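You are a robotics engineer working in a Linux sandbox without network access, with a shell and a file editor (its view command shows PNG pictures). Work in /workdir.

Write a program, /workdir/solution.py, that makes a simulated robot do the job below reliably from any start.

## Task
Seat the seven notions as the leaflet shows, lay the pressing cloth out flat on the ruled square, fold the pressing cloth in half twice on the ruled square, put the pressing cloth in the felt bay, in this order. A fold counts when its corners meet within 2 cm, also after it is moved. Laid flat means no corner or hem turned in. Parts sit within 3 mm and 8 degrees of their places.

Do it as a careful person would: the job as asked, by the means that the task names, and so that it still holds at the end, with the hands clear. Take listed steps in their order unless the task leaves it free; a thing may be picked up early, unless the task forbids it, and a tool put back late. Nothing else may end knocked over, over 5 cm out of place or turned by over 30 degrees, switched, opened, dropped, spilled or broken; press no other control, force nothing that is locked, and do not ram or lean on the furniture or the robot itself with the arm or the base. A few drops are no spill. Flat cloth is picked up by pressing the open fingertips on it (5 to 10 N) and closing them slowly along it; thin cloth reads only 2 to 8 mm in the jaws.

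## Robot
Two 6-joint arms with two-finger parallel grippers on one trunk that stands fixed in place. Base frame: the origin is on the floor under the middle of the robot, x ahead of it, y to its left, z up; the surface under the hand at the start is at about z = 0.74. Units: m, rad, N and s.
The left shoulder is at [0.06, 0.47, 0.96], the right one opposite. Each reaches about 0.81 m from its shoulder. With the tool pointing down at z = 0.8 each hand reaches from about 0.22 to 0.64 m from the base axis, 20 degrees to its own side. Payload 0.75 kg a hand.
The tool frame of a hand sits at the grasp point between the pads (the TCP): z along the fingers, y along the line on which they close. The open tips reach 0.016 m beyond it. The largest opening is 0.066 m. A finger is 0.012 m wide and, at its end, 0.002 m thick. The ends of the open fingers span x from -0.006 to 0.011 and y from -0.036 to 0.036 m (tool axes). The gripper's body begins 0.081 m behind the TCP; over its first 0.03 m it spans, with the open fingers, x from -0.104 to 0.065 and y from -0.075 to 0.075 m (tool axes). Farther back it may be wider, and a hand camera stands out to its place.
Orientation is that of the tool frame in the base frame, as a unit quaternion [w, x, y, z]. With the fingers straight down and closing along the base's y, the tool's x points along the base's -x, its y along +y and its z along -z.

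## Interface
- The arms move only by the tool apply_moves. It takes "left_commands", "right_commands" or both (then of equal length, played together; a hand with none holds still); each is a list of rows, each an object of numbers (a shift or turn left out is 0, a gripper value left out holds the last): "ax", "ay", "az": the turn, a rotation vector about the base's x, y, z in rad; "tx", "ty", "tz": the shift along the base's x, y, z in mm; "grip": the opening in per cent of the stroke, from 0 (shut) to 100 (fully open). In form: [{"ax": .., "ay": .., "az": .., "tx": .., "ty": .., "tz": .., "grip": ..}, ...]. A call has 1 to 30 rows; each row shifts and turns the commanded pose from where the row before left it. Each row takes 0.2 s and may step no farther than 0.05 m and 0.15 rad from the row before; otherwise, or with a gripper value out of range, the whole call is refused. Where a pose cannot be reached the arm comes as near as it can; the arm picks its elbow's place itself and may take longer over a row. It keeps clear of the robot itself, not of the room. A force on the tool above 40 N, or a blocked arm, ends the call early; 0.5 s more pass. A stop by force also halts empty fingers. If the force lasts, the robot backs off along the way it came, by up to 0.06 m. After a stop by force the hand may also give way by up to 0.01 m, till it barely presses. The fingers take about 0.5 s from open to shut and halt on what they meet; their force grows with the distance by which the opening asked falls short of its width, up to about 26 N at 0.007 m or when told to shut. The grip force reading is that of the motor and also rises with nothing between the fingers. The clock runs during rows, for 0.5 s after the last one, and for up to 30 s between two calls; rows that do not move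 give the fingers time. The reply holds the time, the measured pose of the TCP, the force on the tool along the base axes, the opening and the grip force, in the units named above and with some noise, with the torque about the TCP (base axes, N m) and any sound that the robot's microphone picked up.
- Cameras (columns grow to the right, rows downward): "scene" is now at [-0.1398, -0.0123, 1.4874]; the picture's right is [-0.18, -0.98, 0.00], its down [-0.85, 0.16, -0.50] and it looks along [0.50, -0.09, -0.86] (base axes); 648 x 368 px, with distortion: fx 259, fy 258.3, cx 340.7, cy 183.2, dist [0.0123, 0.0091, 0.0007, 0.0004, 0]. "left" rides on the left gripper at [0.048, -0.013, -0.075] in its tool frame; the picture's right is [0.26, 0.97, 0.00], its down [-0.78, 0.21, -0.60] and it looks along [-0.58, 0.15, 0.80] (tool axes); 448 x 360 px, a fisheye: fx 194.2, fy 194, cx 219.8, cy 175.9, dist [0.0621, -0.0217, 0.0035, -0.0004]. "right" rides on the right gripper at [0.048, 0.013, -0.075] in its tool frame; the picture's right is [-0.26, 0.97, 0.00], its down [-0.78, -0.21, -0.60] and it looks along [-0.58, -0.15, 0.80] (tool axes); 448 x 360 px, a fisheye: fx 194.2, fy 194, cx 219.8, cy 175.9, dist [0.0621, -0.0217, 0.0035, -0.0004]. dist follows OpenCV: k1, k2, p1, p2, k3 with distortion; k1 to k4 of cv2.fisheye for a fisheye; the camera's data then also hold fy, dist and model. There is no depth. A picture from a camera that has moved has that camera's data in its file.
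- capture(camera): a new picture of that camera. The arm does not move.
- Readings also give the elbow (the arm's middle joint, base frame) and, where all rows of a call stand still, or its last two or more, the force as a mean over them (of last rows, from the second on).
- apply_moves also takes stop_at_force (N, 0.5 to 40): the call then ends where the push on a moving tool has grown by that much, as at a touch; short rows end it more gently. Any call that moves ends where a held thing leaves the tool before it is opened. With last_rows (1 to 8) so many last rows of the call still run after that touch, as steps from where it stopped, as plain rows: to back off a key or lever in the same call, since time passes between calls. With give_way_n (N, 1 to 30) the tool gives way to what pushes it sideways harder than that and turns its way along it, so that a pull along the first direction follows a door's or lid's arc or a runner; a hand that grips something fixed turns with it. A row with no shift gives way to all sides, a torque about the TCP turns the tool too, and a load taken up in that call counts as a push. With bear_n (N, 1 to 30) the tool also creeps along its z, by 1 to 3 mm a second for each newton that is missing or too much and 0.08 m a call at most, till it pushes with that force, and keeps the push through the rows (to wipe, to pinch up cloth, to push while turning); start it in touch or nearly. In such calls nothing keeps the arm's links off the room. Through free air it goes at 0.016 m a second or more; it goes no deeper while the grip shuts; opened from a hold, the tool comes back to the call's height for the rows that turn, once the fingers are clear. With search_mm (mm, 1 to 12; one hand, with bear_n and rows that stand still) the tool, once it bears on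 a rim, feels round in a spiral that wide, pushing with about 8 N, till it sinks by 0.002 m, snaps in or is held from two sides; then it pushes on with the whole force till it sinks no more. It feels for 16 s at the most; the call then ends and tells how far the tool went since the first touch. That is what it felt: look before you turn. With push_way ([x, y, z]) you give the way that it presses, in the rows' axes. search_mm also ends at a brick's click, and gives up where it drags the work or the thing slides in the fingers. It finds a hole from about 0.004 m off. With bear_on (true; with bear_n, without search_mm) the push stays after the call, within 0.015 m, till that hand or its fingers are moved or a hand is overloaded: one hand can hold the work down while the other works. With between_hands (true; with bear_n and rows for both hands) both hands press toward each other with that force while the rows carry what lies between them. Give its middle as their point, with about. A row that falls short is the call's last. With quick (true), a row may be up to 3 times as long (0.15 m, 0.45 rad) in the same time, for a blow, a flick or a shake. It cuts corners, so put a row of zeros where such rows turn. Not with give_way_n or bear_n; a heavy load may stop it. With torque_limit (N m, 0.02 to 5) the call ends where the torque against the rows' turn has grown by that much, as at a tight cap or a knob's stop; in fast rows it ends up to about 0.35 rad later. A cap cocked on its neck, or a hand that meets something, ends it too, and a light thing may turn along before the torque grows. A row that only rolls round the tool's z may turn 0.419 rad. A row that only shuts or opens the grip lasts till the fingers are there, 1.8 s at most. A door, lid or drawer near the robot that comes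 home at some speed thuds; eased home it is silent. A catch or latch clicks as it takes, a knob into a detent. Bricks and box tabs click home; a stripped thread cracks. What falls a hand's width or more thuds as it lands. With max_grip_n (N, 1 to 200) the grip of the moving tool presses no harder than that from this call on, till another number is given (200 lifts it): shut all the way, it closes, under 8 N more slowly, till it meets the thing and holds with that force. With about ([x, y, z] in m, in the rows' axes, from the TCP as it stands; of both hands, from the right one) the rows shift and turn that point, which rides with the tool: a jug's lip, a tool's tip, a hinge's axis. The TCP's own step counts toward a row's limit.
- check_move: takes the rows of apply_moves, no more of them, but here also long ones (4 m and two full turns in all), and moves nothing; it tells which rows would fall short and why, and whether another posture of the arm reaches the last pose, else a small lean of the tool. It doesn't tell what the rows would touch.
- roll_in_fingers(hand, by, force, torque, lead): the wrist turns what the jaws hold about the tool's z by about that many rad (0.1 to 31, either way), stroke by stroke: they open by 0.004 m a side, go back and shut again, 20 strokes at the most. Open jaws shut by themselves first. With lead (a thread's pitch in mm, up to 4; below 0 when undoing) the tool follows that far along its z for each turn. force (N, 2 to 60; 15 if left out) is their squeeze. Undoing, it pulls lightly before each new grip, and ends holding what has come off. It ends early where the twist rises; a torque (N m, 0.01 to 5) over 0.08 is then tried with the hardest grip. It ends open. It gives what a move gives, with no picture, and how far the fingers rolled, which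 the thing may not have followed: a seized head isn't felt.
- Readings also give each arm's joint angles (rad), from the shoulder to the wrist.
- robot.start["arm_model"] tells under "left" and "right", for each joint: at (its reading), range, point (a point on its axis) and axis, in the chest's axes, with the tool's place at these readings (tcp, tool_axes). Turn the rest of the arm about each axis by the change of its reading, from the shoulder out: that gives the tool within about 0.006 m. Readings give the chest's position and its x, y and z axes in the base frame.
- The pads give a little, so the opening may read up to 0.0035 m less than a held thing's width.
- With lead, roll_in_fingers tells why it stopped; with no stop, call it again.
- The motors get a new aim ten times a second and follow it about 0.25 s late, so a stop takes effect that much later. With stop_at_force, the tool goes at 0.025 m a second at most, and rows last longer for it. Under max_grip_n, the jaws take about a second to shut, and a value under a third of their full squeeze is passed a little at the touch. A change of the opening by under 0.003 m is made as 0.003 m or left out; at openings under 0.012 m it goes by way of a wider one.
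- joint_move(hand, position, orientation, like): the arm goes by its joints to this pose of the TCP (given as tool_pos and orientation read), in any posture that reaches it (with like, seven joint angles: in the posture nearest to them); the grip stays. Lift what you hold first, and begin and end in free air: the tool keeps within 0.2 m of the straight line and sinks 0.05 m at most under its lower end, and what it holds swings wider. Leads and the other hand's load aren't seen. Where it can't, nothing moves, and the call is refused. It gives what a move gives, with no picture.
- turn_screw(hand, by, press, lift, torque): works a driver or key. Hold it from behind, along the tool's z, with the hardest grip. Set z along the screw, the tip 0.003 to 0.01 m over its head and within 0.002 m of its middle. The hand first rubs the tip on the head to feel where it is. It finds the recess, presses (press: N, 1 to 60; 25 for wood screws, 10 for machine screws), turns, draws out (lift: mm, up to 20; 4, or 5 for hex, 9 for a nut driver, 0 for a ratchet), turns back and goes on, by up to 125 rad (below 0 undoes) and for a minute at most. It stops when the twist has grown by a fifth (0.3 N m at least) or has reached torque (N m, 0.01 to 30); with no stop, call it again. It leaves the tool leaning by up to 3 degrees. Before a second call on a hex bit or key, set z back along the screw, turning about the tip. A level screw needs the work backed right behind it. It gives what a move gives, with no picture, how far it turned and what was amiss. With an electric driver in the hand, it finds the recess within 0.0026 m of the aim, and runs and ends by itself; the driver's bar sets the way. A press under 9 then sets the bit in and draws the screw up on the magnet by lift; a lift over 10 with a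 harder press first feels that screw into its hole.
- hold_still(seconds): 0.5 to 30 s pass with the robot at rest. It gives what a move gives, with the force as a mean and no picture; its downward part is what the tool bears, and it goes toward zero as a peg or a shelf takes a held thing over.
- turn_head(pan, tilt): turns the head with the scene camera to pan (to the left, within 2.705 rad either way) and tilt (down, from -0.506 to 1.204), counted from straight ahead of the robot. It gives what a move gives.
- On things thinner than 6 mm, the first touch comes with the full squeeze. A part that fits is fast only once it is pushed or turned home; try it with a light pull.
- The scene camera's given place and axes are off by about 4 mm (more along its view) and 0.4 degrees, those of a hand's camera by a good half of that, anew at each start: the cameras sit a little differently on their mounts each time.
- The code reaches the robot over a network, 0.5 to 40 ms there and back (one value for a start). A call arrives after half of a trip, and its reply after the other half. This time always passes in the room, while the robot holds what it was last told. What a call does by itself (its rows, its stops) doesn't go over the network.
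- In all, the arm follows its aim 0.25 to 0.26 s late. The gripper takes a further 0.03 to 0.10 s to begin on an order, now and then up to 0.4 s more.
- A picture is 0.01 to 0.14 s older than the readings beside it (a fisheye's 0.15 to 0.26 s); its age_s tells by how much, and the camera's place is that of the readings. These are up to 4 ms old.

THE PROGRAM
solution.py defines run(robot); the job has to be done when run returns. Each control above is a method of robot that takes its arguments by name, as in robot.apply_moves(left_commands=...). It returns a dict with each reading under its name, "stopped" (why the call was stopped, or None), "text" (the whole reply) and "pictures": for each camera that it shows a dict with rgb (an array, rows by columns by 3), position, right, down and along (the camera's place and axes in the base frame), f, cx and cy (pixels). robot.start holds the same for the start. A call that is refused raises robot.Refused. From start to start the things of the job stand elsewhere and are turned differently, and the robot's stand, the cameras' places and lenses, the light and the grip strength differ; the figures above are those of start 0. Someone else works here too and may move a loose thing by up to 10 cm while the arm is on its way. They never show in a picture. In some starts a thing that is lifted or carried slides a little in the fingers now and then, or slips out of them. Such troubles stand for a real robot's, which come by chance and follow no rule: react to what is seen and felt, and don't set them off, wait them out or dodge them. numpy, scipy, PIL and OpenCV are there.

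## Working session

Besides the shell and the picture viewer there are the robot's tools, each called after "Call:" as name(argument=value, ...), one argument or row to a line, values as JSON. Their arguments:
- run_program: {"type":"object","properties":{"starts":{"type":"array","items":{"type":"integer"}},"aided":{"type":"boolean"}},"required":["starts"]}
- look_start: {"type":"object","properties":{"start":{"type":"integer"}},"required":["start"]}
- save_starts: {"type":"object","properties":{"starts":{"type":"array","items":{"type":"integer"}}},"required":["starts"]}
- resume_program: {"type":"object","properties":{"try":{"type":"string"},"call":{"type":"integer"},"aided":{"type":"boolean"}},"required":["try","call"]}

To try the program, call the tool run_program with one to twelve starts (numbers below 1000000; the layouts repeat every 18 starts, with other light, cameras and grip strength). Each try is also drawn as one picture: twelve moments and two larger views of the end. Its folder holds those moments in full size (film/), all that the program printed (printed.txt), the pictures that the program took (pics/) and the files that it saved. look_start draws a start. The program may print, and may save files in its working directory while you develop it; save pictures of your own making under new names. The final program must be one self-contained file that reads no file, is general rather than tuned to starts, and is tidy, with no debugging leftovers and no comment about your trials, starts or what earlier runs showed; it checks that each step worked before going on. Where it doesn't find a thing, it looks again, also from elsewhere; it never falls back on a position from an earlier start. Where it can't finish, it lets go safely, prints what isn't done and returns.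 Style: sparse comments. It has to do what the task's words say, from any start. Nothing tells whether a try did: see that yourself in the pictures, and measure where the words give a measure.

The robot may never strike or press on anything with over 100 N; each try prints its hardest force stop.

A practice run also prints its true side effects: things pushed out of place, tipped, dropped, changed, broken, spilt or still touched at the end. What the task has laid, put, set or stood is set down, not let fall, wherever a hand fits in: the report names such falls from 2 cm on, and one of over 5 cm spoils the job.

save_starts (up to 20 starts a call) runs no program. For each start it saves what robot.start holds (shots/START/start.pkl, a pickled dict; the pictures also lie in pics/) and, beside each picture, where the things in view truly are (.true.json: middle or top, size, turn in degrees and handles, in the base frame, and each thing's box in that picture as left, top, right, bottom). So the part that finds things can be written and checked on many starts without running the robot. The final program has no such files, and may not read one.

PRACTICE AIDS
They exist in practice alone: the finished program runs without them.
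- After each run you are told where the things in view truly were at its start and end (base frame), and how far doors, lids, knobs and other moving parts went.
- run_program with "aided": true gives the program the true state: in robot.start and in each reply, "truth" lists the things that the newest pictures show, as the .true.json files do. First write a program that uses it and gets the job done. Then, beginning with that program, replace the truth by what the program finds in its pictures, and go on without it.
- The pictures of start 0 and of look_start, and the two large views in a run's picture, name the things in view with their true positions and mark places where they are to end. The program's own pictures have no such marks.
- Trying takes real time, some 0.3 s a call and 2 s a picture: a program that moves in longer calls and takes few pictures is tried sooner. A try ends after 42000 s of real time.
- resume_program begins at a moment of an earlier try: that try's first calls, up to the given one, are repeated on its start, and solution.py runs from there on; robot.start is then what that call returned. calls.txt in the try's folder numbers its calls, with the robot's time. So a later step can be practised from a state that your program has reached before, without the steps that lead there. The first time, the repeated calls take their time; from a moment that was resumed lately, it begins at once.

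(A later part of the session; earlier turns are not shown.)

Call:
run_program(
  starts=[38,39,40,42,44,45,46,48,49,50,51,53],
  aided=true,
)

```text
start 38: the program ran to its end; ended at 1323 s after 810 calls; force stops 0; side effects: none; picture: runs/167_start38/film.png
truly, at the start (base frame, m): blue cotton reel middle [0.504, 0.128, 0.76], turned -159.0 degrees; red cotton reel middle [0.417, 0.139, 0.764], turned 53.0 degrees; black cotton reel middle [0.287, 0.176, 0.764], turned 87.0 degrees; tailors thimble middle [0.336, 0.159, 0.755], turned -97.0 degrees; round tape measure middle [0.391, 0.29, 0.755], turned 160.0 degrees; little pincushion middle [0.298, 0.286, 0.763], turned 33.0 degrees; chalk pen middle [0.301, 0.13, 0.776], turned -168.0 degrees; pressing cloth middle [0.57, 0.291, 0.756], its own corners [[0.523, 0.396, 0.741], [0.51, 0.25, 0.74], [0.628, 0.237, 0.741], [0.639, 0.386, 0.741]], 30% lying open; ruled square top [0.45, -0.13, 0.74], turned -90.0 degrees; felt bay top [0.525, -0.465, 0.748], turned -90.0 degrees; pink notions tray middle [0.362, 0.234, 0.746], turned -92.0 degrees; wooden fitting tray middle [0.46, -0.465, 0.758], turned -90.0 degrees; leaflet middle [0.804, -0.168, 0.873], turned -88.0 degrees
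truly, at the end (base frame, m): blue cotton reel middle [0.367, -0.376, 0.768], turned 122.0 degrees; red cotton reel middle [0.367, -0.435, 0.768], turned 9.0 degrees; black cotton reel middle [0.367, -0.495, 0.768], turned 72.0 degrees; tailors thimble middle [0.367, -0.555, 0.759], turned 84.0 degrees; round tape measure middle [0.309, -0.386, 0.759], turned -90.0 degrees; little pincushion middle [0.308, -0.471, 0.767], turned -51.0 degrees; chalk pen middle [0.309, -0.55, 0.78], turned 98.0 degrees; pressing cloth middle [0.515, -0.46, 0.757], its own corners [[0.581, -0.507, 0.751], [0.567, -0.501, 0.749], [0.575, -0.514, 0.749], [0.583, -0.519, 0.754]], 25% lying open; ruled square top [0.45, -0.13, 0.74], turned -90.0 degrees; felt bay top [0.521, -0.465, 0.748], turned -90.0 degrees; wooden fitting tray middle [0.456, -0.465, 0.758], turned -90.0 degrees; pink notions tray middle [0.361, 0.234, 0.746], turned -92.0 degrees
515 seated 0.3 | 627 flat 0.94 | 649 f1 [2, 7] | 659 turn [1, 7] | 712 f2 [11] | 738 f2 [12] | 783 f2 [36] | 810 stowed [24]

start 39: the program ran to its end; ended at 1254 s after 802 calls; force stops 0; side effects: none; picture: runs/167_start39/film.png
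truly, at the start (base frame, m): blue cotton reel middle [0.334, 0.115, 0.764], turned -46.0 degrees; red cotton reel middle [0.315, 0.236, 0.764], turned -20.0 degrees; black cotton reel middle [0.345, 0.179, 0.764], turned -22.0 degrees; tailors thimble middle [0.392, 0.263, 0.755], turned -48.0 degrees; round tape measure middle [0.455, 0.065, 0.751], turned -150.0 degrees; little pincushion middle [0.266, 0.125, 0.763], turned 104.0 degrees; chalk pen middle [0.252, 0.062, 0.776], turned -48.0 degrees; pressing cloth middle [0.52, 0.241, 0.756], its own corners [[0.473, 0.346, 0.741], [0.46, 0.2, 0.74], [0.578, 0.187, 0.741], [0.589, 0.336, 0.741]], 30% lying open; ruled square top [0.4, -0.18, 0.74], turned -90.0 degrees; felt bay top [0.475, -0.515, 0.748], turned -90.0 degrees; pink notions tray middle [0.312, 0.165, 0.746], turned -90.0 degrees; leaflet middle [0.701, -0.163, 0.873], turned -93.0 degrees
truly, at the end (base frame, m): blue cotton reel middle [0.318, -0.426, 0.768], turned -99.0 degrees; red cotton reel middle [0.319, -0.485, 0.768], turned -133.0 degrees; black cotton reel middle [0.319, -0.546, 0.768], turned -153.0 degrees; tailors thimble middle [0.32, -0.606, 0.759], turned -176.0 degrees; round tape measure middle [0.259, -0.435, 0.759], turned -89.0 degrees; little pincushion middle [0.26, -0.52, 0.767], turned 26.0 degrees; chalk pen middle [0.26, -0.601, 0.78], turned -150.0 degrees; pressing cloth middle [0.476, -0.174, 0.742], its own corners [[0.403, -0.328, 0.751], [0.375, -0.283, 0.741], [0.428, -0.012, 0.742], [0.43, -0.033, 0.745]], 53% lying open; ruled square top [0.4, -0.18, 0.74], turned -90.0 degrees; felt bay top [0.472, -0.514, 0.748], turned -90.0 degrees; wooden fitting tray middle [0.407, -0.515, 0.758], turned -90.0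 degrees; pink notions tray middle [0.31, 0.16, 0.746], turned -91.0 degrees
473 seated 0.3 | 559 flat 1.0 | 581 f1 [5, 13] | 593 turn [5, 14] | 639 f2 NO [10, 14] | 680 f2 NO [7, 15] | 721 f2 NO [7, 15] | 748 hang NO [7, 15] | 798 flat NO [21, 53]

start 40: the program ran to its end; ended at 1173 s after 721 calls; force stops 0; side effects: none; picture: runs/167_start40/film.png
truly, at the start (base frame, m): blue cotton reel middle [0.434, 0.161, 0.764], turned 82.0 degrees; red cotton reel middle [0.382, 0.104, 0.764], turned 111.0 degrees; black cotton reel middle [0.446, 0.226, 0.764], turned 150.0 degrees; tailors thimble middle [0.295, 0.111, 0.755], turned 57.0 degrees; round tape measure middle [0.352, 0.318, 0.755], turned 94.0 degrees; little pincushion middle [0.322, 0.226, 0.763], turned 37.0 degrees; chalk pen middle [0.349, 0.177, 0.776], turned -177.0 degrees; pressing cloth middle [0.57, 0.291, 0.756], its own corners [[0.523, 0.396, 0.741], [0.51, 0.25, 0.74], [0.628, 0.237, 0.741], [0.639, 0.386, 0.741]], 30% lying open; ruled square top [0.45, -0.13, 0.74], turned -90.0 degrees; felt bay top [0.525, -0.465, 0.748], turned -90.0 degrees; pink notions tray middle [0.375, 0.215, 0.746], turned -90.0 degrees
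truly, at the end (base frame, m): blue cotton reel middle [0.369, -0.375, 0.768], turned 17.0 degrees; red cotton reel middle [0.37, -0.434, 0.768], turned 3.0 degrees; black cotton reel middle [0.369, -0.495, 0.768], turned 100.0 degrees; tailors thimble middle [0.369, -0.555, 0.759], turned -42.0 degrees; round tape measure middle [0.31, -0.385, 0.759], turned -90.0 degrees; little pincushion middle [0.31, -0.47, 0.767], turned -44.0 degrees; chalk pen middle [0.31, -0.55, 0.78], turned 85.0 degrees; pressing cloth middle [0.454, -0.143, 0.741], its own corners [[0.618, -0.002, 0.744], [0.35, -0.012, 0.741], [0.295, -0.277, 0.745], [0.592, -0.295, 0.741]], 98% lying open; ruled square top [0.45, -0.13, 0.74], turned -90.0 degrees; felt bay top [0.523, -0.465, 0.748], turned -90.0 degrees; wooden fitting tray middle [0.458, -0.465, 0.758], turned -90.0 degrees; pink notions tray middle [0.377, 0.219, 0.746], turned -90.0 degrees
469 seated 0.3 | 570 flat NO 0.92 | 613 flat NO 0.82 | 717 flat NO 0.98

start 42: the program ran to its end; ended at 1280 s after 798 calls; force stops 0; side effects: none; picture: runs/167_start42/film.png
truly, at the start (base frame, m): blue cotton reel middle [0.438, 0.187, 0.76], turned -99.0 degrees; red cotton reel middle [0.347, 0.37, 0.764], turned 47.0 degrees; black cotton reel middle [0.375, 0.297, 0.764], turned -90.0 degrees; tailors thimble middle [0.299, 0.167, 0.755], turned -105.0 degrees; round tape measure middle [0.279, 0.324, 0.755], turned -69.0 degrees; little pincushion middle [0.313, 0.25, 0.763], turned -54.0 degrees; chalk pen middle [0.242, 0.157, 0.776], turned -7.0 degrees; pressing cloth middle [0.52, 0.341, 0.756], its own corners [[0.473, 0.446, 0.741], [0.46, 0.3, 0.74], [0.578, 0.287, 0.741], [0.589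, 0.436, 0.741]], 30% lying open; ruled square top [0.4, -0.08, 0.74], turned -90.0 degrees; felt bay top [0.475, -0.415, 0.748], turned -90.0 degrees; pink notions tray middle [0.325, 0.265, 0.746], turned -90.0 degrees
truly, at the end (base frame, m): blue cotton reel middle [0.319, -0.325, 0.768], turned -152.0 degrees; red cotton reel middle [0.319, -0.385, 0.768], turned -8.0 degrees; black cotton reel middle [0.319, -0.445, 0.768], turned 145.0 degrees; tailors thimble middle [0.318, -0.505, 0.759], turned 123.0 degrees; round tape measure middle [0.261, -0.335, 0.759], turned -90.0 degrees; little pincushion middle [0.26, -0.42, 0.767], turned -123.0 degrees; chalk pen middle [0.26, -0.5, 0.78], turned -81.0 degrees; pressing cloth middle [0.476, -0.409, 0.758], its own corners [[0.542, -0.449, 0.749], [0.514, -0.456, 0.749], [0.545, -0.467, 0.749], [0.551, -0.451, 0.765]], 23% lying open; ruled square top [0.4, -0.08, 0.74], turned -90.0 degrees; felt bay top [0.472, -0.415, 0.748], turned -90.0 degrees; wooden fitting tray middle [0.407, -0.415, 0.758], turned -90.0 degrees; pink notions tray middle [0.325, 0.264, 0.746], turned -90.0 degrees; folded blue t-shirt middle [0.705, -0.47, 0.771], turned -89.0 degrees
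532 seated 0.3 | 616 flat 1.0 | 638 f1 [5, 8] | 649 turn [6, 7] | 701 f2 [21] | 725 f2 [17] | 771 f2 [28] | 798 stowed [40]

start 44: the program ran to its end; ended at 1004 s after 634 calls; force stops 1, the hardest at 40 N; side effects: none; picture: runs/167_start44/film.png
truly, at the start (base frame, m): blue cotton reel middle [0.348, 0.258, 0.764], turned 149.0 degrees; red cotton reel middle [0.293, 0.188, 0.764], turned -59.0 degrees; black cotton reel middle [0.379, 0.058, 0.764], turned 38.0 degrees; tailors thimble middle [0.23, 0.088, 0.755], turned 109.0 degrees; round tape measure middle [0.383, 0.192, 0.755], turned -9.0 degrees; little pincushion middle [0.337, 0.126, 0.763], turned 24.0 degrees; chalk pen middle [0.23, 0.179, 0.776], turned 42.0 degrees; pressing cloth middle [0.52, 0.241, 0.756], its own corners [[0.473, 0.346, 0.741], [0.46, 0.2, 0.74], [0.578, 0.187, 0.741], [0.589, 0.336, 0.741]], 30% lying open; ruled square top [0.4, -0.18, 0.74], turned -90.0 degrees; felt bay top [0.475, -0.515, 0.748], turned -90.0 degrees; pink notions tray middle [0.312, 0.165, 0.746], turned -94.0 degrees; leaflet middle [0.74, -0.183, 0.873], turned -93.0 degrees
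truly, at the end (base frame, m): blue cotton reel middle [0.321, -0.425, 0.768], turned 71.0 degrees; red cotton reel middle [0.321, -0.486, 0.768], turned -167.0 degrees; black cotton reel middle [0.321, -0.546, 0.768], turned -81.0 degrees; tailors thimble middle [0.321, -0.605, 0.759], turned 127.0 degrees; round tape measure middle [0.262, -0.435, 0.759], turned -89.0 degrees; little pincushion middle [0.263, -0.52, 0.767], turned -58.0 degrees; chalk pen middle [0.263, -0.6, 0.78], turned -55.0 degrees; pressing cloth middle [0.369, -0.204, 0.742], its own corners [[0.504, -0.373, 0.749], [0.501, -0.095, 0.761], [0.25, -0.055, 0.754], [0.212, -0.331, 0.741]], 90% lying open; ruled square top [0.4, -0.18, 0.74], turned -90.0 degrees; felt bay top [0.475, -0.515, 0.748], turned -90.0 degrees; wooden fitting tray middle [0.41, -0.515, 0.758], turned -90.0 degrees; pink notions tray middle [0.313, 0.166, 0.746], turned -94.0 degrees
481 seated 0.3 | 542 hang NO 0.9 | 586 flat NO 0.97 | 630 hang NO 0.9

start 45: the program ran to its end; ended at 1145 s after 735 calls; force stops 0; side effects: none; picture: runs/167_start45/film.png
truly, at the start (base frame, m): blue cotton reel middle [0.303, 0.128, 0.764], turned -158.0 degrees; red cotton reel middle [0.288, 0.179, 0.764], turned -172.0 degrees; black cotton reel middle [0.456, 0.111, 0.76], turned 163.0 degrees; tailors thimble middle [0.356, 0.145, 0.755], turned -172.0 degrees; round tape measure middle [0.292, 0.275, 0.755], turned 129.0 degrees; little pincushion middle [0.381, 0.22, 0.763], turned 144.0 degrees; chalk pen middle [0.242, 0.127, 0.776], turned -17.0 degrees; pressing cloth middle [0.52, 0.291, 0.756], its own corners [[0.473, 0.396, 0.741], [0.46, 0.25, 0.74], [0.578, 0.237, 0.741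], [0.589, 0.386, 0.741]], 30% lying open; ruled square top [0.4, -0.13, 0.74], turned -90.0 degrees; felt bay top [0.475, -0.465, 0.748], turned -90.0 degrees; pink notions tray middle [0.31, 0.209, 0.746], turned -92.0 degrees; leaflet middle [0.715, -0.148, 0.873], turned -90.0 degrees; wooden fitting tray middle [0.41, -0.465, 0.758], turned -90.0 degrees
truly, at the end (base frame, m): blue cotton reel middle [0.319, -0.375, 0.768], turned 143.0 degrees; red cotton reel middle [0.32, -0.435, 0.768], turned 81.0 degrees; black cotton reel middle [0.32, -0.495, 0.768], turned 120.0 degrees; tailors thimble middle [0.319, -0.556, 0.759], turned 64.0 degrees; round tape measure middle [0.26, -0.386, 0.759], turned -92.0 degrees; little pincushion middle [0.261, -0.47, 0.767], turned 57.0 degrees; chalk pen middle [0.261, -0.551, 0.78], turned -101.0 degrees; pressing cloth middle [0.466, -0.464, 0.757], its own corners [[0.536, -0.515, 0.753], [0.531, -0.509, 0.749], [0.533, -0.529, 0.758], [0.529, -0.523, 0.749]], 24% lying open; ruled square top [0.4, -0.13, 0.74], turned -90.0 degrees; felt bay top [0.473, -0.465, 0.748], turned -90.0 degrees; wooden fitting tray middle [0.408, -0.465, 0.758], turned -90.0 degrees; pink notions tray middle [0.31, 0.209, 0.746], turned -92.0 degrees
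508 seated 0.3 | 592 flat 0.98 | 615 f1 [2, 11] | 627 turn [2, 12] | 681 f2 [21] | 708 f2 [14] | 735 stowed [22]

start 46: the program ran to its end; ended at 1375 s after 827 calls; force stops 0; side effects: none; picture: runs/167_start46/film.png
truly, at the start (base frame, m): blue cotton reel middle [0.401, 0.105, 0.764], turned 25.0 degrees; red cotton reel middle [0.39, 0.325, 0.764], turned -132.0 degrees; black cotton reel middle [0.377, 0.234, 0.764], turned 136.0 degrees; tailors thimble middle [0.45, 0.154, 0.751], turned 45.0 degrees; round tape measure middle [0.3, 0.322, 0.755], turned -104.0 degrees; little pincushion middle [0.253, 0.23, 0.763], turned -157.0 degrees; chalk pen middle [0.323, 0.27, 0.776], turned -146.0 degrees; pressing cloth middle [0.52, 0.291, 0.756], its own corners [[0.473, 0.396, 0.741], [0.46, 0.25, 0.74], [0.578, 0.237, 0.741], [0.589, 0.386, 0.741]], 30% lying open; ruled square top [0.4, -0.13, 0.74], turned -90.0 degrees; felt bay top [0.475, -0.465, 0.748], turned -90.0 degrees; pink notions tray middle [0.325, 0.215, 0.746], turned -90.0 degrees; leaflet middle [0.731, -0.124, 0.873], turned -82.0 degrees; patched orange t-shirt middle [0.756, 0.271, 0.778], its own corners (two of the hem, then the upper outer ends) [[0.786, 0.248, 0.745], [0.728, 0.259, 0.745], [0.661, 0.238, 0.745], [0.806, 0.314, 0.745]], the middle of its top edge [0.721, 0.275, 0.804], 17% lying open; wooden fitting tray middle [0.41, -0.465, 0.758], turned -90.0 degrees
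truly, at the end (base frame, m): blue cotton reel middle [0.321, -0.374, 0.768], turned -32.0 degrees; red cotton reel middle [0.322, -0.434, 0.768], turned 101.0 degrees; black cotton reel middle [0.321, -0.493, 0.768], turned 89.0 degrees; tailors thimble middle [0.32, -0.554, 0.759], turned -86.0 degrees; round tape measure middle [0.263, -0.383, 0.759], turned -87.0 degrees; little pincushion middle [0.262, -0.469, 0.767], turned 136.0 degrees; chalk pen middle [0.262, -0.549, 0.78], turned 114.0 degrees; pressing cloth middle [0.504, -0.088, 0.749], its own corners [[0.5, -0.128, 0.741], [0.464, -0.009, 0.741], [0.424, -0.199, 0.745], [0.444, -0.202, 0.746]], 35% lying open; ruled square top [0.4, -0.13, 0.74], turned -90.0 degrees; felt bay top [0.474, -0.464, 0.748], turned -90.0 degrees; wooden fitting tray middle [0.409, -0.464, 0.758], turned -90.0 degrees; pink notions tray middle [0.325, 0.215, 0.746], turned -90.0 degrees; folded blue t-shirt middle [0.705, -0.52, 0.771], turned -89.0 degrees
489 seated 0.3 | 577 flat 0.98 | 601 f1 [1, 4] | 611 turn [1, 5] | 662 f2 [10] | 687 f2 NO [14] | 713 f2 NO [18] | 739 f2 NO [17] | 739 stowed NO [17] | 769 hang NO [14] | 823 hang NO [20, 92]

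start 48: the program ran to its end; ended at 1214 s after 764 calls; force stops 0; side effects: none; picture: runs/167_start48/film.png
truly, at the start (base frame, m): blue cotton reel middle [0.375, 0.069, 0.764], turned -90.0 degrees; red cotton reel middle [0.365, 0.268, 0.764], turned -70.0 degrees; black cotton reel middle [0.375, 0.197, 0.764], turned -90.0 degrees; tailors thimble middle [0.325, 0.063, 0.755], turned -112.0 degrees; round tape measure middle [0.258, 0.258, 0.755], turned -13.0 degrees; little pincushion middle [0.294, 0.141, 0.763], turned 36.0 degrees; chalk pen middle [0.43, 0.063, 0.772], turned 117.0 degrees; pressing cloth middle [0.52, 0.241, 0.756], its own corners [[0.473, 0.346, 0.741], [0.46, 0.2, 0.74], [0.578, 0.187, 0.741], [0.589, 0.336, 0.741]], 30% lying open; ruled square top [0.4, -0.18, 0.74], turned -90.0 degrees; felt bay top [0.475, -0.515, 0.748], turned -90.0 degrees; pink notions tray middle [0.325, 0.165, 0.746], turned -90.0 degrees; patched orange t-shirt middle [0.756, 0.221, 0.778], its own corners (two of the hem, then the upper outer ends) [[0.786, 0.198, 0.745], [0.728, 0.209, 0.745], [0.661, 0.188, 0.745], [0.806, 0.264, 0.745]], the middle of its top edge [0.721, 0.225, 0.804], 17% lying open; mending basket middle [0.745, 0.215, 0.767], turned -90.0 degrees
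truly, at the end (base frame, m): blue cotton reel middle [0.318, -0.425, 0.768], turned -169.0 degrees; red cotton reel middle [0.317, -0.485, 0.768], turned -114.0 degrees; black cotton reel middle [0.317, -0.545, 0.768], turned 146.0 degrees; tailors thimble middle [0.316, -0.605, 0.759], turned 144.0 degrees; round tape measure middle [0.258, -0.435, 0.759], turned -91.0 degrees; little pincushion middle [0.258, -0.519, 0.767], turned -42.0 degrees; chalk pen middle [0.258, -0.6, 0.78], turned 10.0 degrees; pressing cloth middle [0.468, -0.084, 0.746], its own corners [[0.587, -0.243, 0.747], [0.602, -0.018, 0.742], [0.389, -0.042, 0.741], [0.313, -0.204, 0.741]], 74% lying open; ruled square top [0.4, -0.18, 0.74], turned -90.0 degrees; felt bay top [0.47, -0.515, 0.748], turned -90.0 degrees; wooden fitting tray middle [0.405, -0.515, 0.758], turned -90.0 degrees; pink notions tray middle [0.325, 0.165, 0.746], turned -90.0 degrees
511 seated 0.3 | 625 flat NO 0.92 | 704 flat NO 0.88 | 760 flat NO 0.74

start 49: the program ran to its end; ended at 1371 s after 845 calls; force stops 0; side effects: none; picture: runs/167_start49/film.png
truly, at the start (base frame, m): blue cotton reel middle [0.455, 0.136, 0.76], turned -50.0 degrees; red cotton reel middle [0.359, 0.211, 0.764], turned 135.0 degrees; black cotton reel middle [0.364, 0.159, 0.764], turned -175.0 degrees; tailors thimble middle [0.312, 0.133, 0.755], turned -170.0 degrees; round tape measure middle [0.29, 0.281, 0.755], turned -139.0 degrees; little pincushion middle [0.243, 0.2, 0.763], turned 153.0 degrees; chalk pen middle [0.231, 0.13, 0.776], turned -21.0 degrees; pressing cloth middle [0.519, 0.291, 0.756], its own corners [[0.473, 0.396, 0.741], [0.46, 0.25, 0.74], [0.578, 0.237, 0.741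], [0.589, 0.386, 0.741]], 30% lying open; ruled square top [0.4, -0.13, 0.74], turned -90.0 degrees; felt bay top [0.475, -0.465, 0.748], turned -90.0 degrees; pink notions tray middle [0.309, 0.204, 0.746], turned -87.0 degrees; leaflet middle [0.713, -0.093, 0.873], turned -88.0 degrees
truly, at the end (base frame, m): blue cotton reel middle [0.32, -0.377, 0.768], turned -116.0 degrees; red cotton reel middle [0.319, -0.437, 0.768], turned 17.0 degrees; black cotton reel middle [0.319, -0.497, 0.768], turned 73.0 degrees; tailors thimble middle [0.319, -0.556, 0.759], turned 82.0 degrees; round tape measure middle [0.26, -0.386, 0.759], turned -87.0 degrees; little pincushion middle [0.261, -0.472, 0.767], turned -177.0 degrees; chalk pen middle [0.261, -0.551, 0.78], turned -124.0 degrees; pressing cloth middle [0.47, -0.152, 0.747], its own corners [[0.549, 0.044, 0.753], [0.342, -0.115, 0.767], [0.507, -0.296, 0.741], [0.473, -0.179, 0.756]], 56% lying open; ruled square top [0.4, -0.13, 0.74], turned -90.0 degrees; felt bay top [0.473, -0.466, 0.748], turned -90.0 degrees; wooden fitting tray middle [0.408, -0.466, 0.758], turned -90.0 degrees; pink notions tray middle [0.309, 0.204, 0.746], turned -87.0 degrees; folded blue t-shirt middle [0.705, -0.519, 0.771], turned -89.0 degrees
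501 seated 0.3 | 587 flat 1.0 | 608 f1 [4, 4] | 620 turn [4, 7] | 675 f2 [14] | 699 f2 [13] | 726 stowed NO [36] | 794 flat NO [92] | 841 flat NO 0.56

start 50: the program ran to its end; ended at 1385 s after 859 calls; force stops 0; side effects: none; picture: runs/167_start50/film.png
truly, at the start (base frame, m): blue cotton reel middle [0.342, 0.06, 0.764], turned -137.0 degrees; red cotton reel middle [0.307, 0.25, 0.764], turned -177.0 degrees; black cotton reel middle [0.238, 0.152, 0.764], turned 111.0 degrees; tailors thimble middle [0.436, 0.11, 0.751], turned 168.0 degrees; round tape measure middle [0.253, 0.268, 0.755], turned 0.0 degrees; little pincushion middle [0.327, 0.124, 0.763], turned 93.0 degrees; chalk pen middle [0.319, 0.181, 0.776], turned 94.0 degrees; pressing cloth middle [0.52, 0.241, 0.756], its own corners [[0.473, 0.346, 0.741], [0.46, 0.2, 0.74], [0.578, 0.187, 0.741], [0.589, 0.336, 0.741]], 30% lying open; ruled square top [0.4, -0.18, 0.74], turned -90.0 degrees; felt bay top [0.475, -0.515, 0.748], turned -90.0 degrees; pink notions tray middle [0.313, 0.165, 0.746], turned -93.0 degrees; patched orange t-shirt middle [0.756, 0.221, 0.778], its own corners (two of the hem, then the upper outer ends) [[0.786, 0.198, 0.745], [0.728, 0.209, 0.745], [0.661, 0.188, 0.745], [0.806, 0.264, 0.745]], the middle of its top edge [0.721, 0.225, 0.804], 17% lying open; mending basket middle [0.745, 0.215, 0.767], turned -90.0 degrees
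truly, at the end (base frame, m): blue cotton reel middle [0.318, -0.424, 0.768], turned 155.0 degrees; red cotton reel middle [0.318, -0.483, 0.768], turned 153.0 degrees; black cotton reel middle [0.317, -0.543, 0.768], turned -50.0 degrees; tailors thimble middle [0.317, -0.605, 0.759], turned 60.0 degrees; round tape measure middle [0.259, -0.434, 0.759], turned -91.0 degrees; little pincushion middle [0.259, -0.518, 0.767], turned 9.0 degrees; chalk pen middle [0.258, -0.599, 0.78], turned -14.0 degrees; pressing cloth middle [0.465, -0.517, 0.756], its own corners [[0.542, -0.579, 0.749], [0.546, -0.562, 0.749], [0.529, -0.562, 0.749], [0.53, -0.558, 0.749]], 24% lying open; ruled square top [0.4, -0.18, 0.74], turned -90.0 degrees; felt bay top [0.471, -0.514, 0.748], turned -90.0 degrees; wooden fitting tray middle [0.406, -0.514, 0.758], turned -90.0 degrees; pink notions tray middle [0.313, 0.165, 0.746], turned -93.0 degrees
498 seated 0.3 | 592 flat NO 1.0 | 641 flat NO 0.97 | 717 flat 1.0 | 737 f1 [4, 10] | 752 turn [4, 9] | 806 f2 [19] | 831 f2 [21] | 859 stowed [24]

start 51: the program ran to its end; ended at 1150 s after 721 calls; force stops 0; side effects: none; picture: runs/167_start51/film.png
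truly, at the start (base frame, m): blue cotton reel middle [0.278, 0.15, 0.764], turned 31.0 degrees; red cotton reel middle [0.398, 0.274, 0.764], turned 117.0 degrees; black cotton reel middle [0.455, 0.068, 0.76], turned 137.0 degrees; tailors thimble middle [0.401, 0.071, 0.755], turned 141.0 degrees; round tape measure middle [0.256, 0.274, 0.755], turned 7.0 degrees; little pincushion middle [0.371, 0.196, 0.763], turned 99.0 degrees; chalk pen middle [0.309, 0.085, 0.776], turned -94.0 degrees; pressing cloth middle [0.52, 0.241, 0.756], its own corners [[0.473, 0.346, 0.741], [0.46, 0.2, 0.74], [0.578, 0.187, 0.741], [0.589, 0.336, 0.741]], 30% lying open; ruled square top [0.4, -0.18, 0.74], turned -90.0 degrees; felt bay top [0.475, -0.515, 0.748], turned -90.0 degrees; pink notions tray middle [0.325, 0.165, 0.746], turned -90.0 degrees; leaflet middle [0.726, -0.188, 0.873], turned -89.0 degrees
truly, at the end (base frame, m): blue cotton reel middle [0.318, -0.425, 0.768], turned -27.0 degrees; red cotton reel middle [0.319, -0.485, 0.768], turned -21.0 degrees; black cotton reel middle [0.319, -0.546, 0.768], turned 10.0 degrees; tailors thimble middle [0.319, -0.605, 0.759], turned 19.0 degrees; round tape measure middle [0.26, -0.435, 0.759], turned -90.0 degrees; little pincushion middle [0.259, -0.52, 0.767], turned 3.0 degrees; chalk pen middle [0.26, -0.6, 0.78], turned 165.0 degrees; pressing cloth middle [0.465, -0.525, 0.76], its own corners [[0.541, -0.564, 0.751], [0.524, -0.555, 0.749], [0.541, -0.572, 0.759], [0.539, -0.57, 0.749]], 20% lying open; ruled square top [0.4, -0.18, 0.74], turned -90.0 degrees; felt bay top [0.472, -0.515, 0.748], turned -90.0 degrees; wooden fitting tray middle [0.407, -0.515, 0.758], turned -90.0 degrees; folded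 blue t-shirt middle [0.705, -0.57, 0.771], turned -89.0 degrees
492 seated 0.3 | 586 flat 0.98 | 608 f1 [7, 13] | 620 turn [8, 13] | 672 f2 [22] | 695 f2 [16] | 721 stowed [26]

start 53: the program ran to its end; ended at 1254 s after 813 calls; force stops 0; side effects: none; picture: runs/167_start53/film.png
truly, at the start (base frame, m): blue cotton reel middle [0.385, 0.188, 0.764], turned 110.0 degrees; red cotton reel middle [0.277, 0.371, 0.764], turned 90.0 degrees; black cotton reel middle [0.454, 0.225, 0.76], turned 147.0 degrees; tailors thimble middle [0.255, 0.185, 0.755], turned -153.0 degrees; round tape measure middle [0.245, 0.268, 0.755], turned 57.0 degrees; little pincushion middle [0.319, 0.274, 0.763], turned -179.0 degrees; chalk pen middle [0.33, 0.333, 0.776], turned -173.0 degrees; pressing cloth middle [0.52, 0.341, 0.756], its own corners [[0.473, 0.446, 0.741], [0.46, 0.3, 0.74], [0.578, 0.287, 0.741], [0.589, 0.436, 0.741]], 30% lying open; ruled square top [0.4, -0.08, 0.74], turned -90.0 degrees; felt bay top [0.475, -0.415, 0.748], turned -90.0 degrees; pink notions tray middle [0.311, 0.295, 0.746], turned -87.0 degrees; leaflet middle [0.717, -0.068, 0.873], turned -89.0 degrees; wooden fitting tray middle [0.41, -0.415, 0.758], turned -90.0 degrees
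truly, at the end (base frame, m): blue cotton reel middle [0.32, -0.326, 0.768], turned 52.0 degrees; red cotton reel middle [0.321, -0.387, 0.768], turned -42.0 degrees; black cotton reel middle [0.321, -0.446, 0.768], turned 23.0 degrees; tailors thimble middle [0.321, -0.505, 0.759], turned 144.0 degrees; round tape measure middle [0.261, -0.337, 0.759], turned -91.0 degrees; little pincushion middle [0.262, -0.421, 0.767], turned 113.0 degrees; chalk pen middle [0.262, -0.502, 0.78], turned 82.0 degrees; pressing cloth middle [0.472, -0.39, 0.76], its own corners [[0.526, -0.458, 0.748], [0.523, -0.277, 0.773], [0.537, -0.478, 0.749], [0.539, -0.472, 0.752]], 25% lying open; ruled square top [0.4, -0.08, 0.74], turned -90.0 degrees; felt bay top [0.474, -0.416, 0.748], turned -90.0 degrees; wooden fitting tray middle [0.409, -0.416, 0.758], turned -90.0 degrees; pink notions tray middle [0.311, 0.295, 0.746], turned -87.0 degrees
520 seated 0.3 | 623 flat 0.93 | 645 f1 [5, 12] | 657 turn [5, 14] | 705 f2 NO [8, 14] | 759 f2 [17] | 784 f2 [17] | 813 stowed [22]
```

```bash
cd /workdir; for s in 38 42 45 49 50 51 53 46; do echo "--- $s"; awk '/second_fold True/{p=1} p' runs/167_start$s/log.txt | grep -v "== call\|area\|not (" | head -14 | cut -c1-150 | sed 's/, /,/g'; done
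```

```text
--- 38
709 second_fold True [16.0,15.6]
    [[125,-24,2],[124,-23,1],[122,-20,12],[124,-22,12]] top 21 [11]
    [[125,-24,1],[123,-22,1],[126,-24,13],[127,-28,11]] top 20 [12]
751 pinch_edge True [0.0,3.2]
752 take_folded False [0.0,3.2]
755 release_cloth None [0.0,0.0]
755 put_down None [0.0,0.0]
    [[132,26,2],[121,41,1],[132,6,1],[137,17,1]] top 18 [36]
   [call 794 stop] stopped in row 5 (right hand): the force on the tool changed by as much as was asked; the commanded pose now lies on the row's line
   [call 795 stop] stopped in row 3 (right hand): the force on the tool changed by as much as was asked; the commanded pose now lies on the row's line
796 pinch_edge True [0.0,3.6]
798 take_folded True [0.0,3.6]
    [[131,-377,11],[117,-371,9],[125,-384,9],[133,-389,14]] top 46 [24]
--- 42
698 second_fold True [15.9,15.7]
    [[155,-33,1],[152,-29,1],[155,-19,17],[160,-21,12]] top 19 [21]
   [call 717 stop] None ['right hand out of reach,approached as far as the arm can: row 9 (row 9: the arm is stretched; short by 0.007 m and 0.052 ra
    [[158,-35,1],[154,-31,1],[161,-26,16],[164,-24,8]] top 18 [17]
   [call 738 stop] stopped in row 2 (right hand): the force on the tool changed by as much as was asked; the commanded pose now lies on the row's line
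   [call 739 stop] stopped in row 2 (right hand): the force on the tool changed by as much as was asked; the commanded pose now lies on the row's line
   [call 740 stop] stopped in row 12 (right hand): the force on the tool changed by as much as was asked; the commanded pose now lies on the row's lin
741 pinch_edge True [0.0,3.0]
742 take_folded False [0.0,3.0]
745 release_cloth None [0.0,0.0]
745 put_down None [0.0,0.0]
   [call 763 stop] None ['right hand out of reach,approached as far as the arm can: row 8 (row 8: the arm is stretched; short by 0.005 m and 0.035 ra
    [[171,16,1],[160,25,1],[178,8,16],[179,18,16]] top 20 [28]
   [call 782 stop] stopped in row 4 (right hand): the force on the tool changed by as much as was asked; the commanded pose now lies on the row's line
--- 45
678 second_fold True [15.7,16.1]
    [[151,-27,8],[148,-24,1],[150,-15,10],[147,-36,7]] top 25 [21]
    [[151,-28,5],[147,-24,1],[151,-30,7],[147,-38,6]] top 20 [14]
   [call 719 stop] stopped in row 2 (right hand): the force on the tool changed by as much as was asked; the commanded pose now lies on the row's line
   [call 720 stop] stopped in row 4 (right hand): the force on the tool changed by as much as was asked; the commanded pose now lies on the row's line
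721 pinch_edge True [0.0,5.9]
723 take_folded True [0.0,4.6]
    [[136,-385,13],[131,-379,9],[133,-399,18],[129,-393,9]] top 38 [22]
--- 49
672 second_fold True [16.0,16.3]
    [[150,-34,1],[148,-30,1],[140,-28,7],[136,-36,5]] top 20 [14]
    [[153,-37,1],[149,-33,1],[146,-32,11],[142,-39,6]] top 21 [13]
   [call 710 stop] stopped in row 2 (right hand): the force on the tool changed by as much as was asked; the commanded pose now lies on the row's line
   [call 711 stop] stopped in row 3 (right hand): the force on the tool changed by as much as was asked; the commanded pose now lies on the row's line
712 pinch_edge True [0.0,9.0]
714 take_folded True [0.0,8.2]
    [[122,-56,1],[121,-215,32],[135,-389,9],[119,-196,1]] top 53 [36]
738 pinch right [  74. -338.    8.] yaw 0 lean 0 drift [ 1.  0. 19.] w 0.0018 True
744 release_cloth None [0.0,0.0]
744 shake_out None [0.0,0.0]
753 shift_cloth None [0.0,0.0]
756 choose_pair ([([-57,129],(0,0),0.28),([88,-153],(1,1),1.07)],array([0.,0.,0.])) [0.0,0.0]
765 pinch left [-52. 108.   0.] yaw -75 lean 0 drift [ 2. -1. 17.] w 0.0019 True
--- 50
803 second_fold True [16.4,15.7]
    [[138,-9,17],[145,0,9],[131,-2,2],[131,0,1]] top 22 [19]
    [[149,-15,8],[150,-3,6],[135,-5,1],[134,-2,1]] top 20 [21]
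   [call 843 stop] stopped in row 2 (right hand): the force on the tool changed by as much as was asked; the commanded pose now lies on the row's line
   [call 844 stop] stopped in row 4 (right hand): the force on the tool changed by as much as was asked; the commanded pose now lies on the row's line
845 pinch_edge True [0.0,4.1]
847 take_folded True [0.0,4.0]
    [[142,-399,9],[146,-382,9],[129,-382,9],[130,-378,9]] top 39 [24]
--- 51
669 second_fold True [16.4,15.6]
    [[156,-33,7],[146,-27,1],[154,-15,7],[151,-37,7]] top 26 [22]
    [[160,-31,1],[150,-26,1],[163,-26,6],[159,-40,4]] top 22 [16]
   [call 706 stop] stopped in row 4 (right hand): the force on the tool changed by as much as was asked; the commanded pose now lies on the row's line
707 pinch_edge True [0.0,3.4]
709 take_folded True [0.0,3.4]
    [[141,-384,11],[124,-375,9],[141,-392,19],[139,-390,9]] top 55 [26]
--- 53
756 second_fold True [16.0,16.4]
    [[132,-25,4],[140,-21,1],[145,-19,7],[147,-17,7]] top 27 [17]
    [[135,-28,2],[142,-23,1],[151,-24,7],[151,-23,6]] top 24 [17]
   [call 796 stop] stopped in row 2 (right hand): the force on the tool changed by as much as was asked; the commanded pose now lies on the row's line
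   [call 797 stop] stopped in row 3 (right hand): the force on the tool changed by as much as was asked; the commanded pose now lies on the row's line
   [call 798 stop] stopped in row 6 (right hand): the force on the tool changed by as much as was asked; the commanded pose now lies on the row's line
   [call 799 stop] stopped in row 1 (right hand): the force on the tool changed by as much as was asked; the commanded pose now lies on the row's line
799 pinch_edge False [0.0,13.3]
801 take_folded True [0.0,7.0]
    [[126,-378,8],[123,-197,33],[137,-398,9],[139,-392,12]] top 50 [22]
--- 46
659 second_fold True [15.7,16.2]
    [[160,-28,1],[159,-23,1],[158,-27,10],[160,-28,10]] top 20 [10]
    [[161,-31,1],[160,-25,1],[164,-37,7],[163,-34,5]] top 20 [14]
    [[165,-38,1],[163,-32,1],[168,-48,8],[168,-44,7]] top 19 [18]
    [[166,-37,1],[163,-31,1],[163,-44,7],[169,-46,8]] top 18 [17]
    [[166,-37,1],[163,-31,1],[163,-44,7],[169,-46,8]] top 18 [17]
747 shift_cloth None [0.0,0.0]
750 choose_pair ([([-134,38],(1,0),0.86),([-91,-115],(1,0),0.62)],array([0.,0.,0.])) [0.0,0.0]
761 pinch left [-110.   23.    1.] yaw -35 lean 11 drift [-1.  1. 16.] w 0.0021 True
765 take_two_corners False [2.1,65.9]
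769 release_cloth None [0.0,65.9]
769 put_down None [0.0,65.9]
    [[-39,-18,1],[-40,-12,1],[-42,-19,8],[-36,-21,11]] top 20 [14]
778 shift_cloth None [0.0,0.0]
```

```bash
cd /workdir; cat > hw3.py <<'EOF'
from dev import *
# hw3.py RUN starts tagregex half cols px
V=[(s,v) for s in sys.argv[2].split(',') for v in views(sys.argv[1]+'_start'+s) if v.fisheye and re.search(sys.argv[3],v.tag)]
ims=[]
for s,v in V:
    tool=v.pose*v.mount.inverse(); p=getattr(v,"spot",at_height(tool([0,0,TIP]),TABLE))
    half=float(sys.argv[4]); n=int(sys.argv[6]); im,pts=zoom(v,p,half,n)
    if len(sys.argv)>7 and 'pressing cloth' in v.truth:
        uv=v.project(pts)
        for k,c in enumerate(v.project(tpos(v,'pressing cloth','own_corners'))):
            d=length(uv-c); i=np.unravel_index(d.argmin(),d.shape)
            if d.min()<2: cv2.circle(im,(int(i[1]),int(i[0])),2,[(255,0,0),(255,160,0),(255,0,255),(0,0,0)][k],-1)
    ims.append(label(im,f'{s} {v.call} {v.tag[5:16]}'))
show('a',montage(ims,int(sys.argv[5]),1.0))
EOF
python3 hw3.py 167 38,42,45,49,50,51,53,46 'held (before|after)' 0.06 8 170 1
```

```text
(no output)
```

View /workdir/view/a.png

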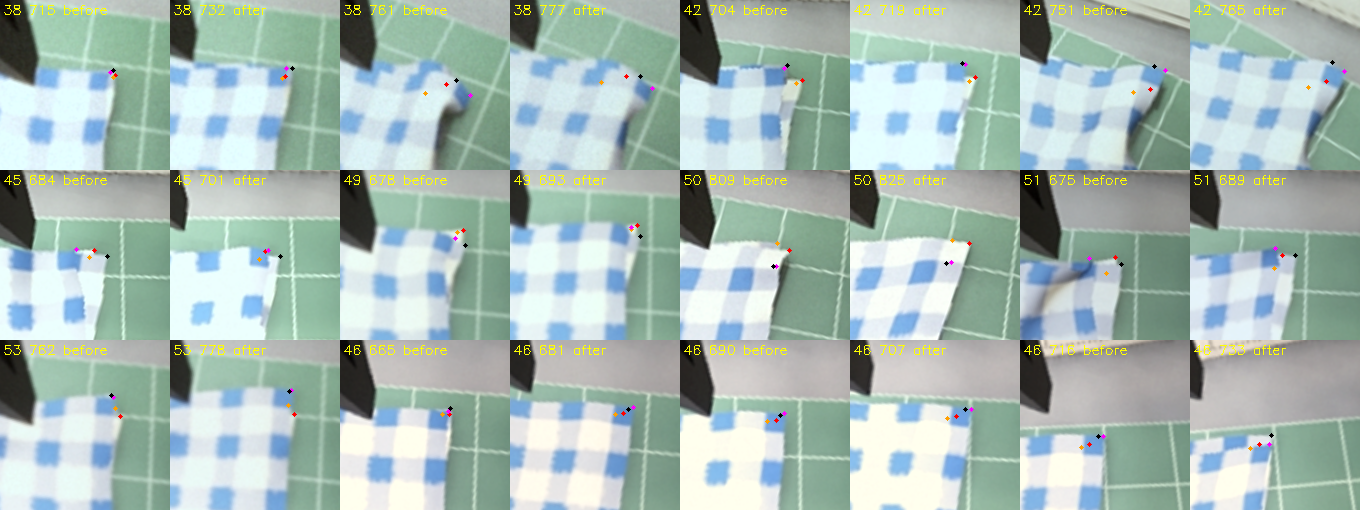

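```bash
cd /workdir; grep -l "BAY\|bay" e[0-9]*.py | tr '\n' ' '; for f in $(grep -l "BAY\|bay" e[0-9]*.py | sort -V | head -4); do echo "#### $f"; cut -c1-210 $f | head -40; done; sed -n 1,25p src/e_tray_sight.py; grep -n "def tray_solids" -A14 src/f_notions.py; grep -n "def make_room" -A14 src/f_notions.py
```

```text
e61.py #### e61.py
K=dict(bite=0.044,out=0.012,side=0.065,extra=0.004,load=8,pace=0.004,x0=0.085,x1=-0.06); K.update(Q)
def body(robot):
    rig,L,R=resume(robot); m=rig.mat
    c=survey(rig).sheet(); brief("stack"); print([(mm(k.p),mm(k.tip)) for k in c]); gaps(rig)
    ah=unit(c[3].p+c[2].p-c[0].p-c[1].p); inw=np.cross(UP,ah)
    C=own(rig); c[2].p=at_height([C[:,0].max(),C[:,1].min()],TABLE); hem=at_height(c[2].p+unit(c[1].p-c[2].p)*K['side'],TABLE); W=K['bite']+K['out']
    def at(w,t): return touching(hem+inw*(K['bite']+K['extra']*t-w/2),bearing(ah),0.25)
    print('clear',clearance(at(W,0),W,surroundings(rig)))
    hover(rig,{R:at(W,0)}); look_on_mat(rig,R)
    press(rig,{R:at(W,0)},{R:W},K['load']); keep('held',rig.look(R))
    ws=np.linspace(W,0,int(W/K['pace'])+1)[1:]
    rig.play({R:[at(w,1-w/W) for w in ws]},{R:ws},loads=K['load']); rig.grip({R:0.0}); brief('shut'); keep('held',rig.look(R))
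    p0=at(0,1); rig.move({R:[p0.shifted(UP*0.03),p0.shifted(UP*0.19+inw*0.02-ah*0.03)]},0.012); brief('up'); gaps(rig); keep('held',rig.look(R)); mark(rig,'up')
    bay=np.array(SPY.truth['felt bay']['top'])-SPY.truth['ruled square']['top']+m.p; dx=(c[1].p+c[2].p-2*hem)@ah/2
    def to(y,z): Rr=tool_axes(0.0,[0.1,0]); return Pose(bay+[-dx,y,z]-Rr@[0,0,TIP],Rr)
    rig.move({R:[to(K['x0'],0.2),to(K['x0'],0.15)]},0.018); rig.pause(1.0); brief('over'); keep('held',rig.look(R))
    path=[(0.3,0.118),(0.5,0.098),(0.7,0.065),(0.88,0.03),(1,0.008)]
    rig.move({R:[to(K['x0']+(K['x1']-K['x0'])*t,z) for t,z in path]},0.01); brief('down'); keep('held',rig.look(R))
    rig.let_go([R],0.045,5); lift(rig,R,by=0.08); keep('held',rig.look(R)); rig.park(R); brief('laid'); gaps(rig); mark(rig,'stowed')
BOARD = 0.008


class Turned:
    """A round shape, given by pairs of radius and height in mm."""

    def __init__(self, *profile, dark=False):
        self.dark, (self.radius, self.height) = dark, np.max(profile, 0) / 1e3
        self.points = np.concatenate([circle([0, 0, z], r, 48)[0] for r, z in profile]) / 1e3

    def outline(self, pose, eye, spacing=0.003):
        """Points and directions along its silhouette, which has the shape on its right."""
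        points = pose(self.points)
        axis = unit(points.mean(0) - eye)
        across = unit(np.cross(axis, [0.6, 0.8, 0.1]))
        flat = (points - eye) @ np.c_[across, np.cross(axis, across)] * (length(points.mean(0) - eye) / ((points - eye) @ axis))[:, None]
        loop = cv2.convexHull((1e3 * flat).astype(np.float32), returnPoints=False)[:, 0]
        loop = np.r_[loop, loop[0]]
        marks = np.r_[0, np.cumsum(length(np.diff(flat[loop], axis=0)))]
        count = max(12, int(marks[-1] / spacing))
        places = np.interp((np.arange(count) + 0.5) / count * marks[-1], marks, np.arange(len(marks)))
        a, b = points[loop[places.astype(int)]], points[loop[places.astype(int) + 1]]
        return a + (b - a) * (places % 1)[:, None], unit(b - a)


11:def tray_solids(tray, notions):
12-    """The tray's walls and the things that stand on its board."""
13-    x, y = BAY_SIZE / 2
14-    walls = [([-x - 0.007, -y - 0.007], [-x, y + 0.007]), ([x, -y - 0.007], [x + 0.007, y + 0.007]),
15-             ([-x, -y - 0.007], [x, -y]), ([-x, y], [x, y + 0.007])]
16-    solids = [Solid(tray, BAY + np.r_[low, -BOARD], BAY + np.r_[high, 0.028]) for low, high in walls]
17-    for notion in notions:
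18-        empty = (notion.radius + 0.005 if notion.ringed else 0.006, notion.entry)
19-        solids.append(post(tray(notion.seat), *((notion.radius + 0.003, notion.height) if notion.seated else empty)))
20-    return solids
21-
22-
23-def loose(notions):
24-    return [notion for notion in notions if not notion.seated and notion.pose is not None]
25-
387:def make_room(rig, notions):
388-    """Notes where the two trays stand, and moves the cloth's place aside if one is on the ruled square."""
389-    left = pink_tray_edge(survey(rig).view, rig.mat)
390-    right = rig.mat.local(rig.tray(lattice([-0.18, 0.18], [0.125], [0])))[:, 1].max()
391-    rig.fixtures = tray_solids(rig.tray, notions) + [Solid(rig.mat, [-0.22, left, 0], [0.05, left + 0.26, 0.013])]
392-    rig.free, middle = (right + 0.01, left - 0.008), (left + right) / 2
393-    rig.cloth_y = np.clip(np.clip(0, min(right + 0.18, middle), max(left - 0.175, middle)), -0.02, 0.035)
```

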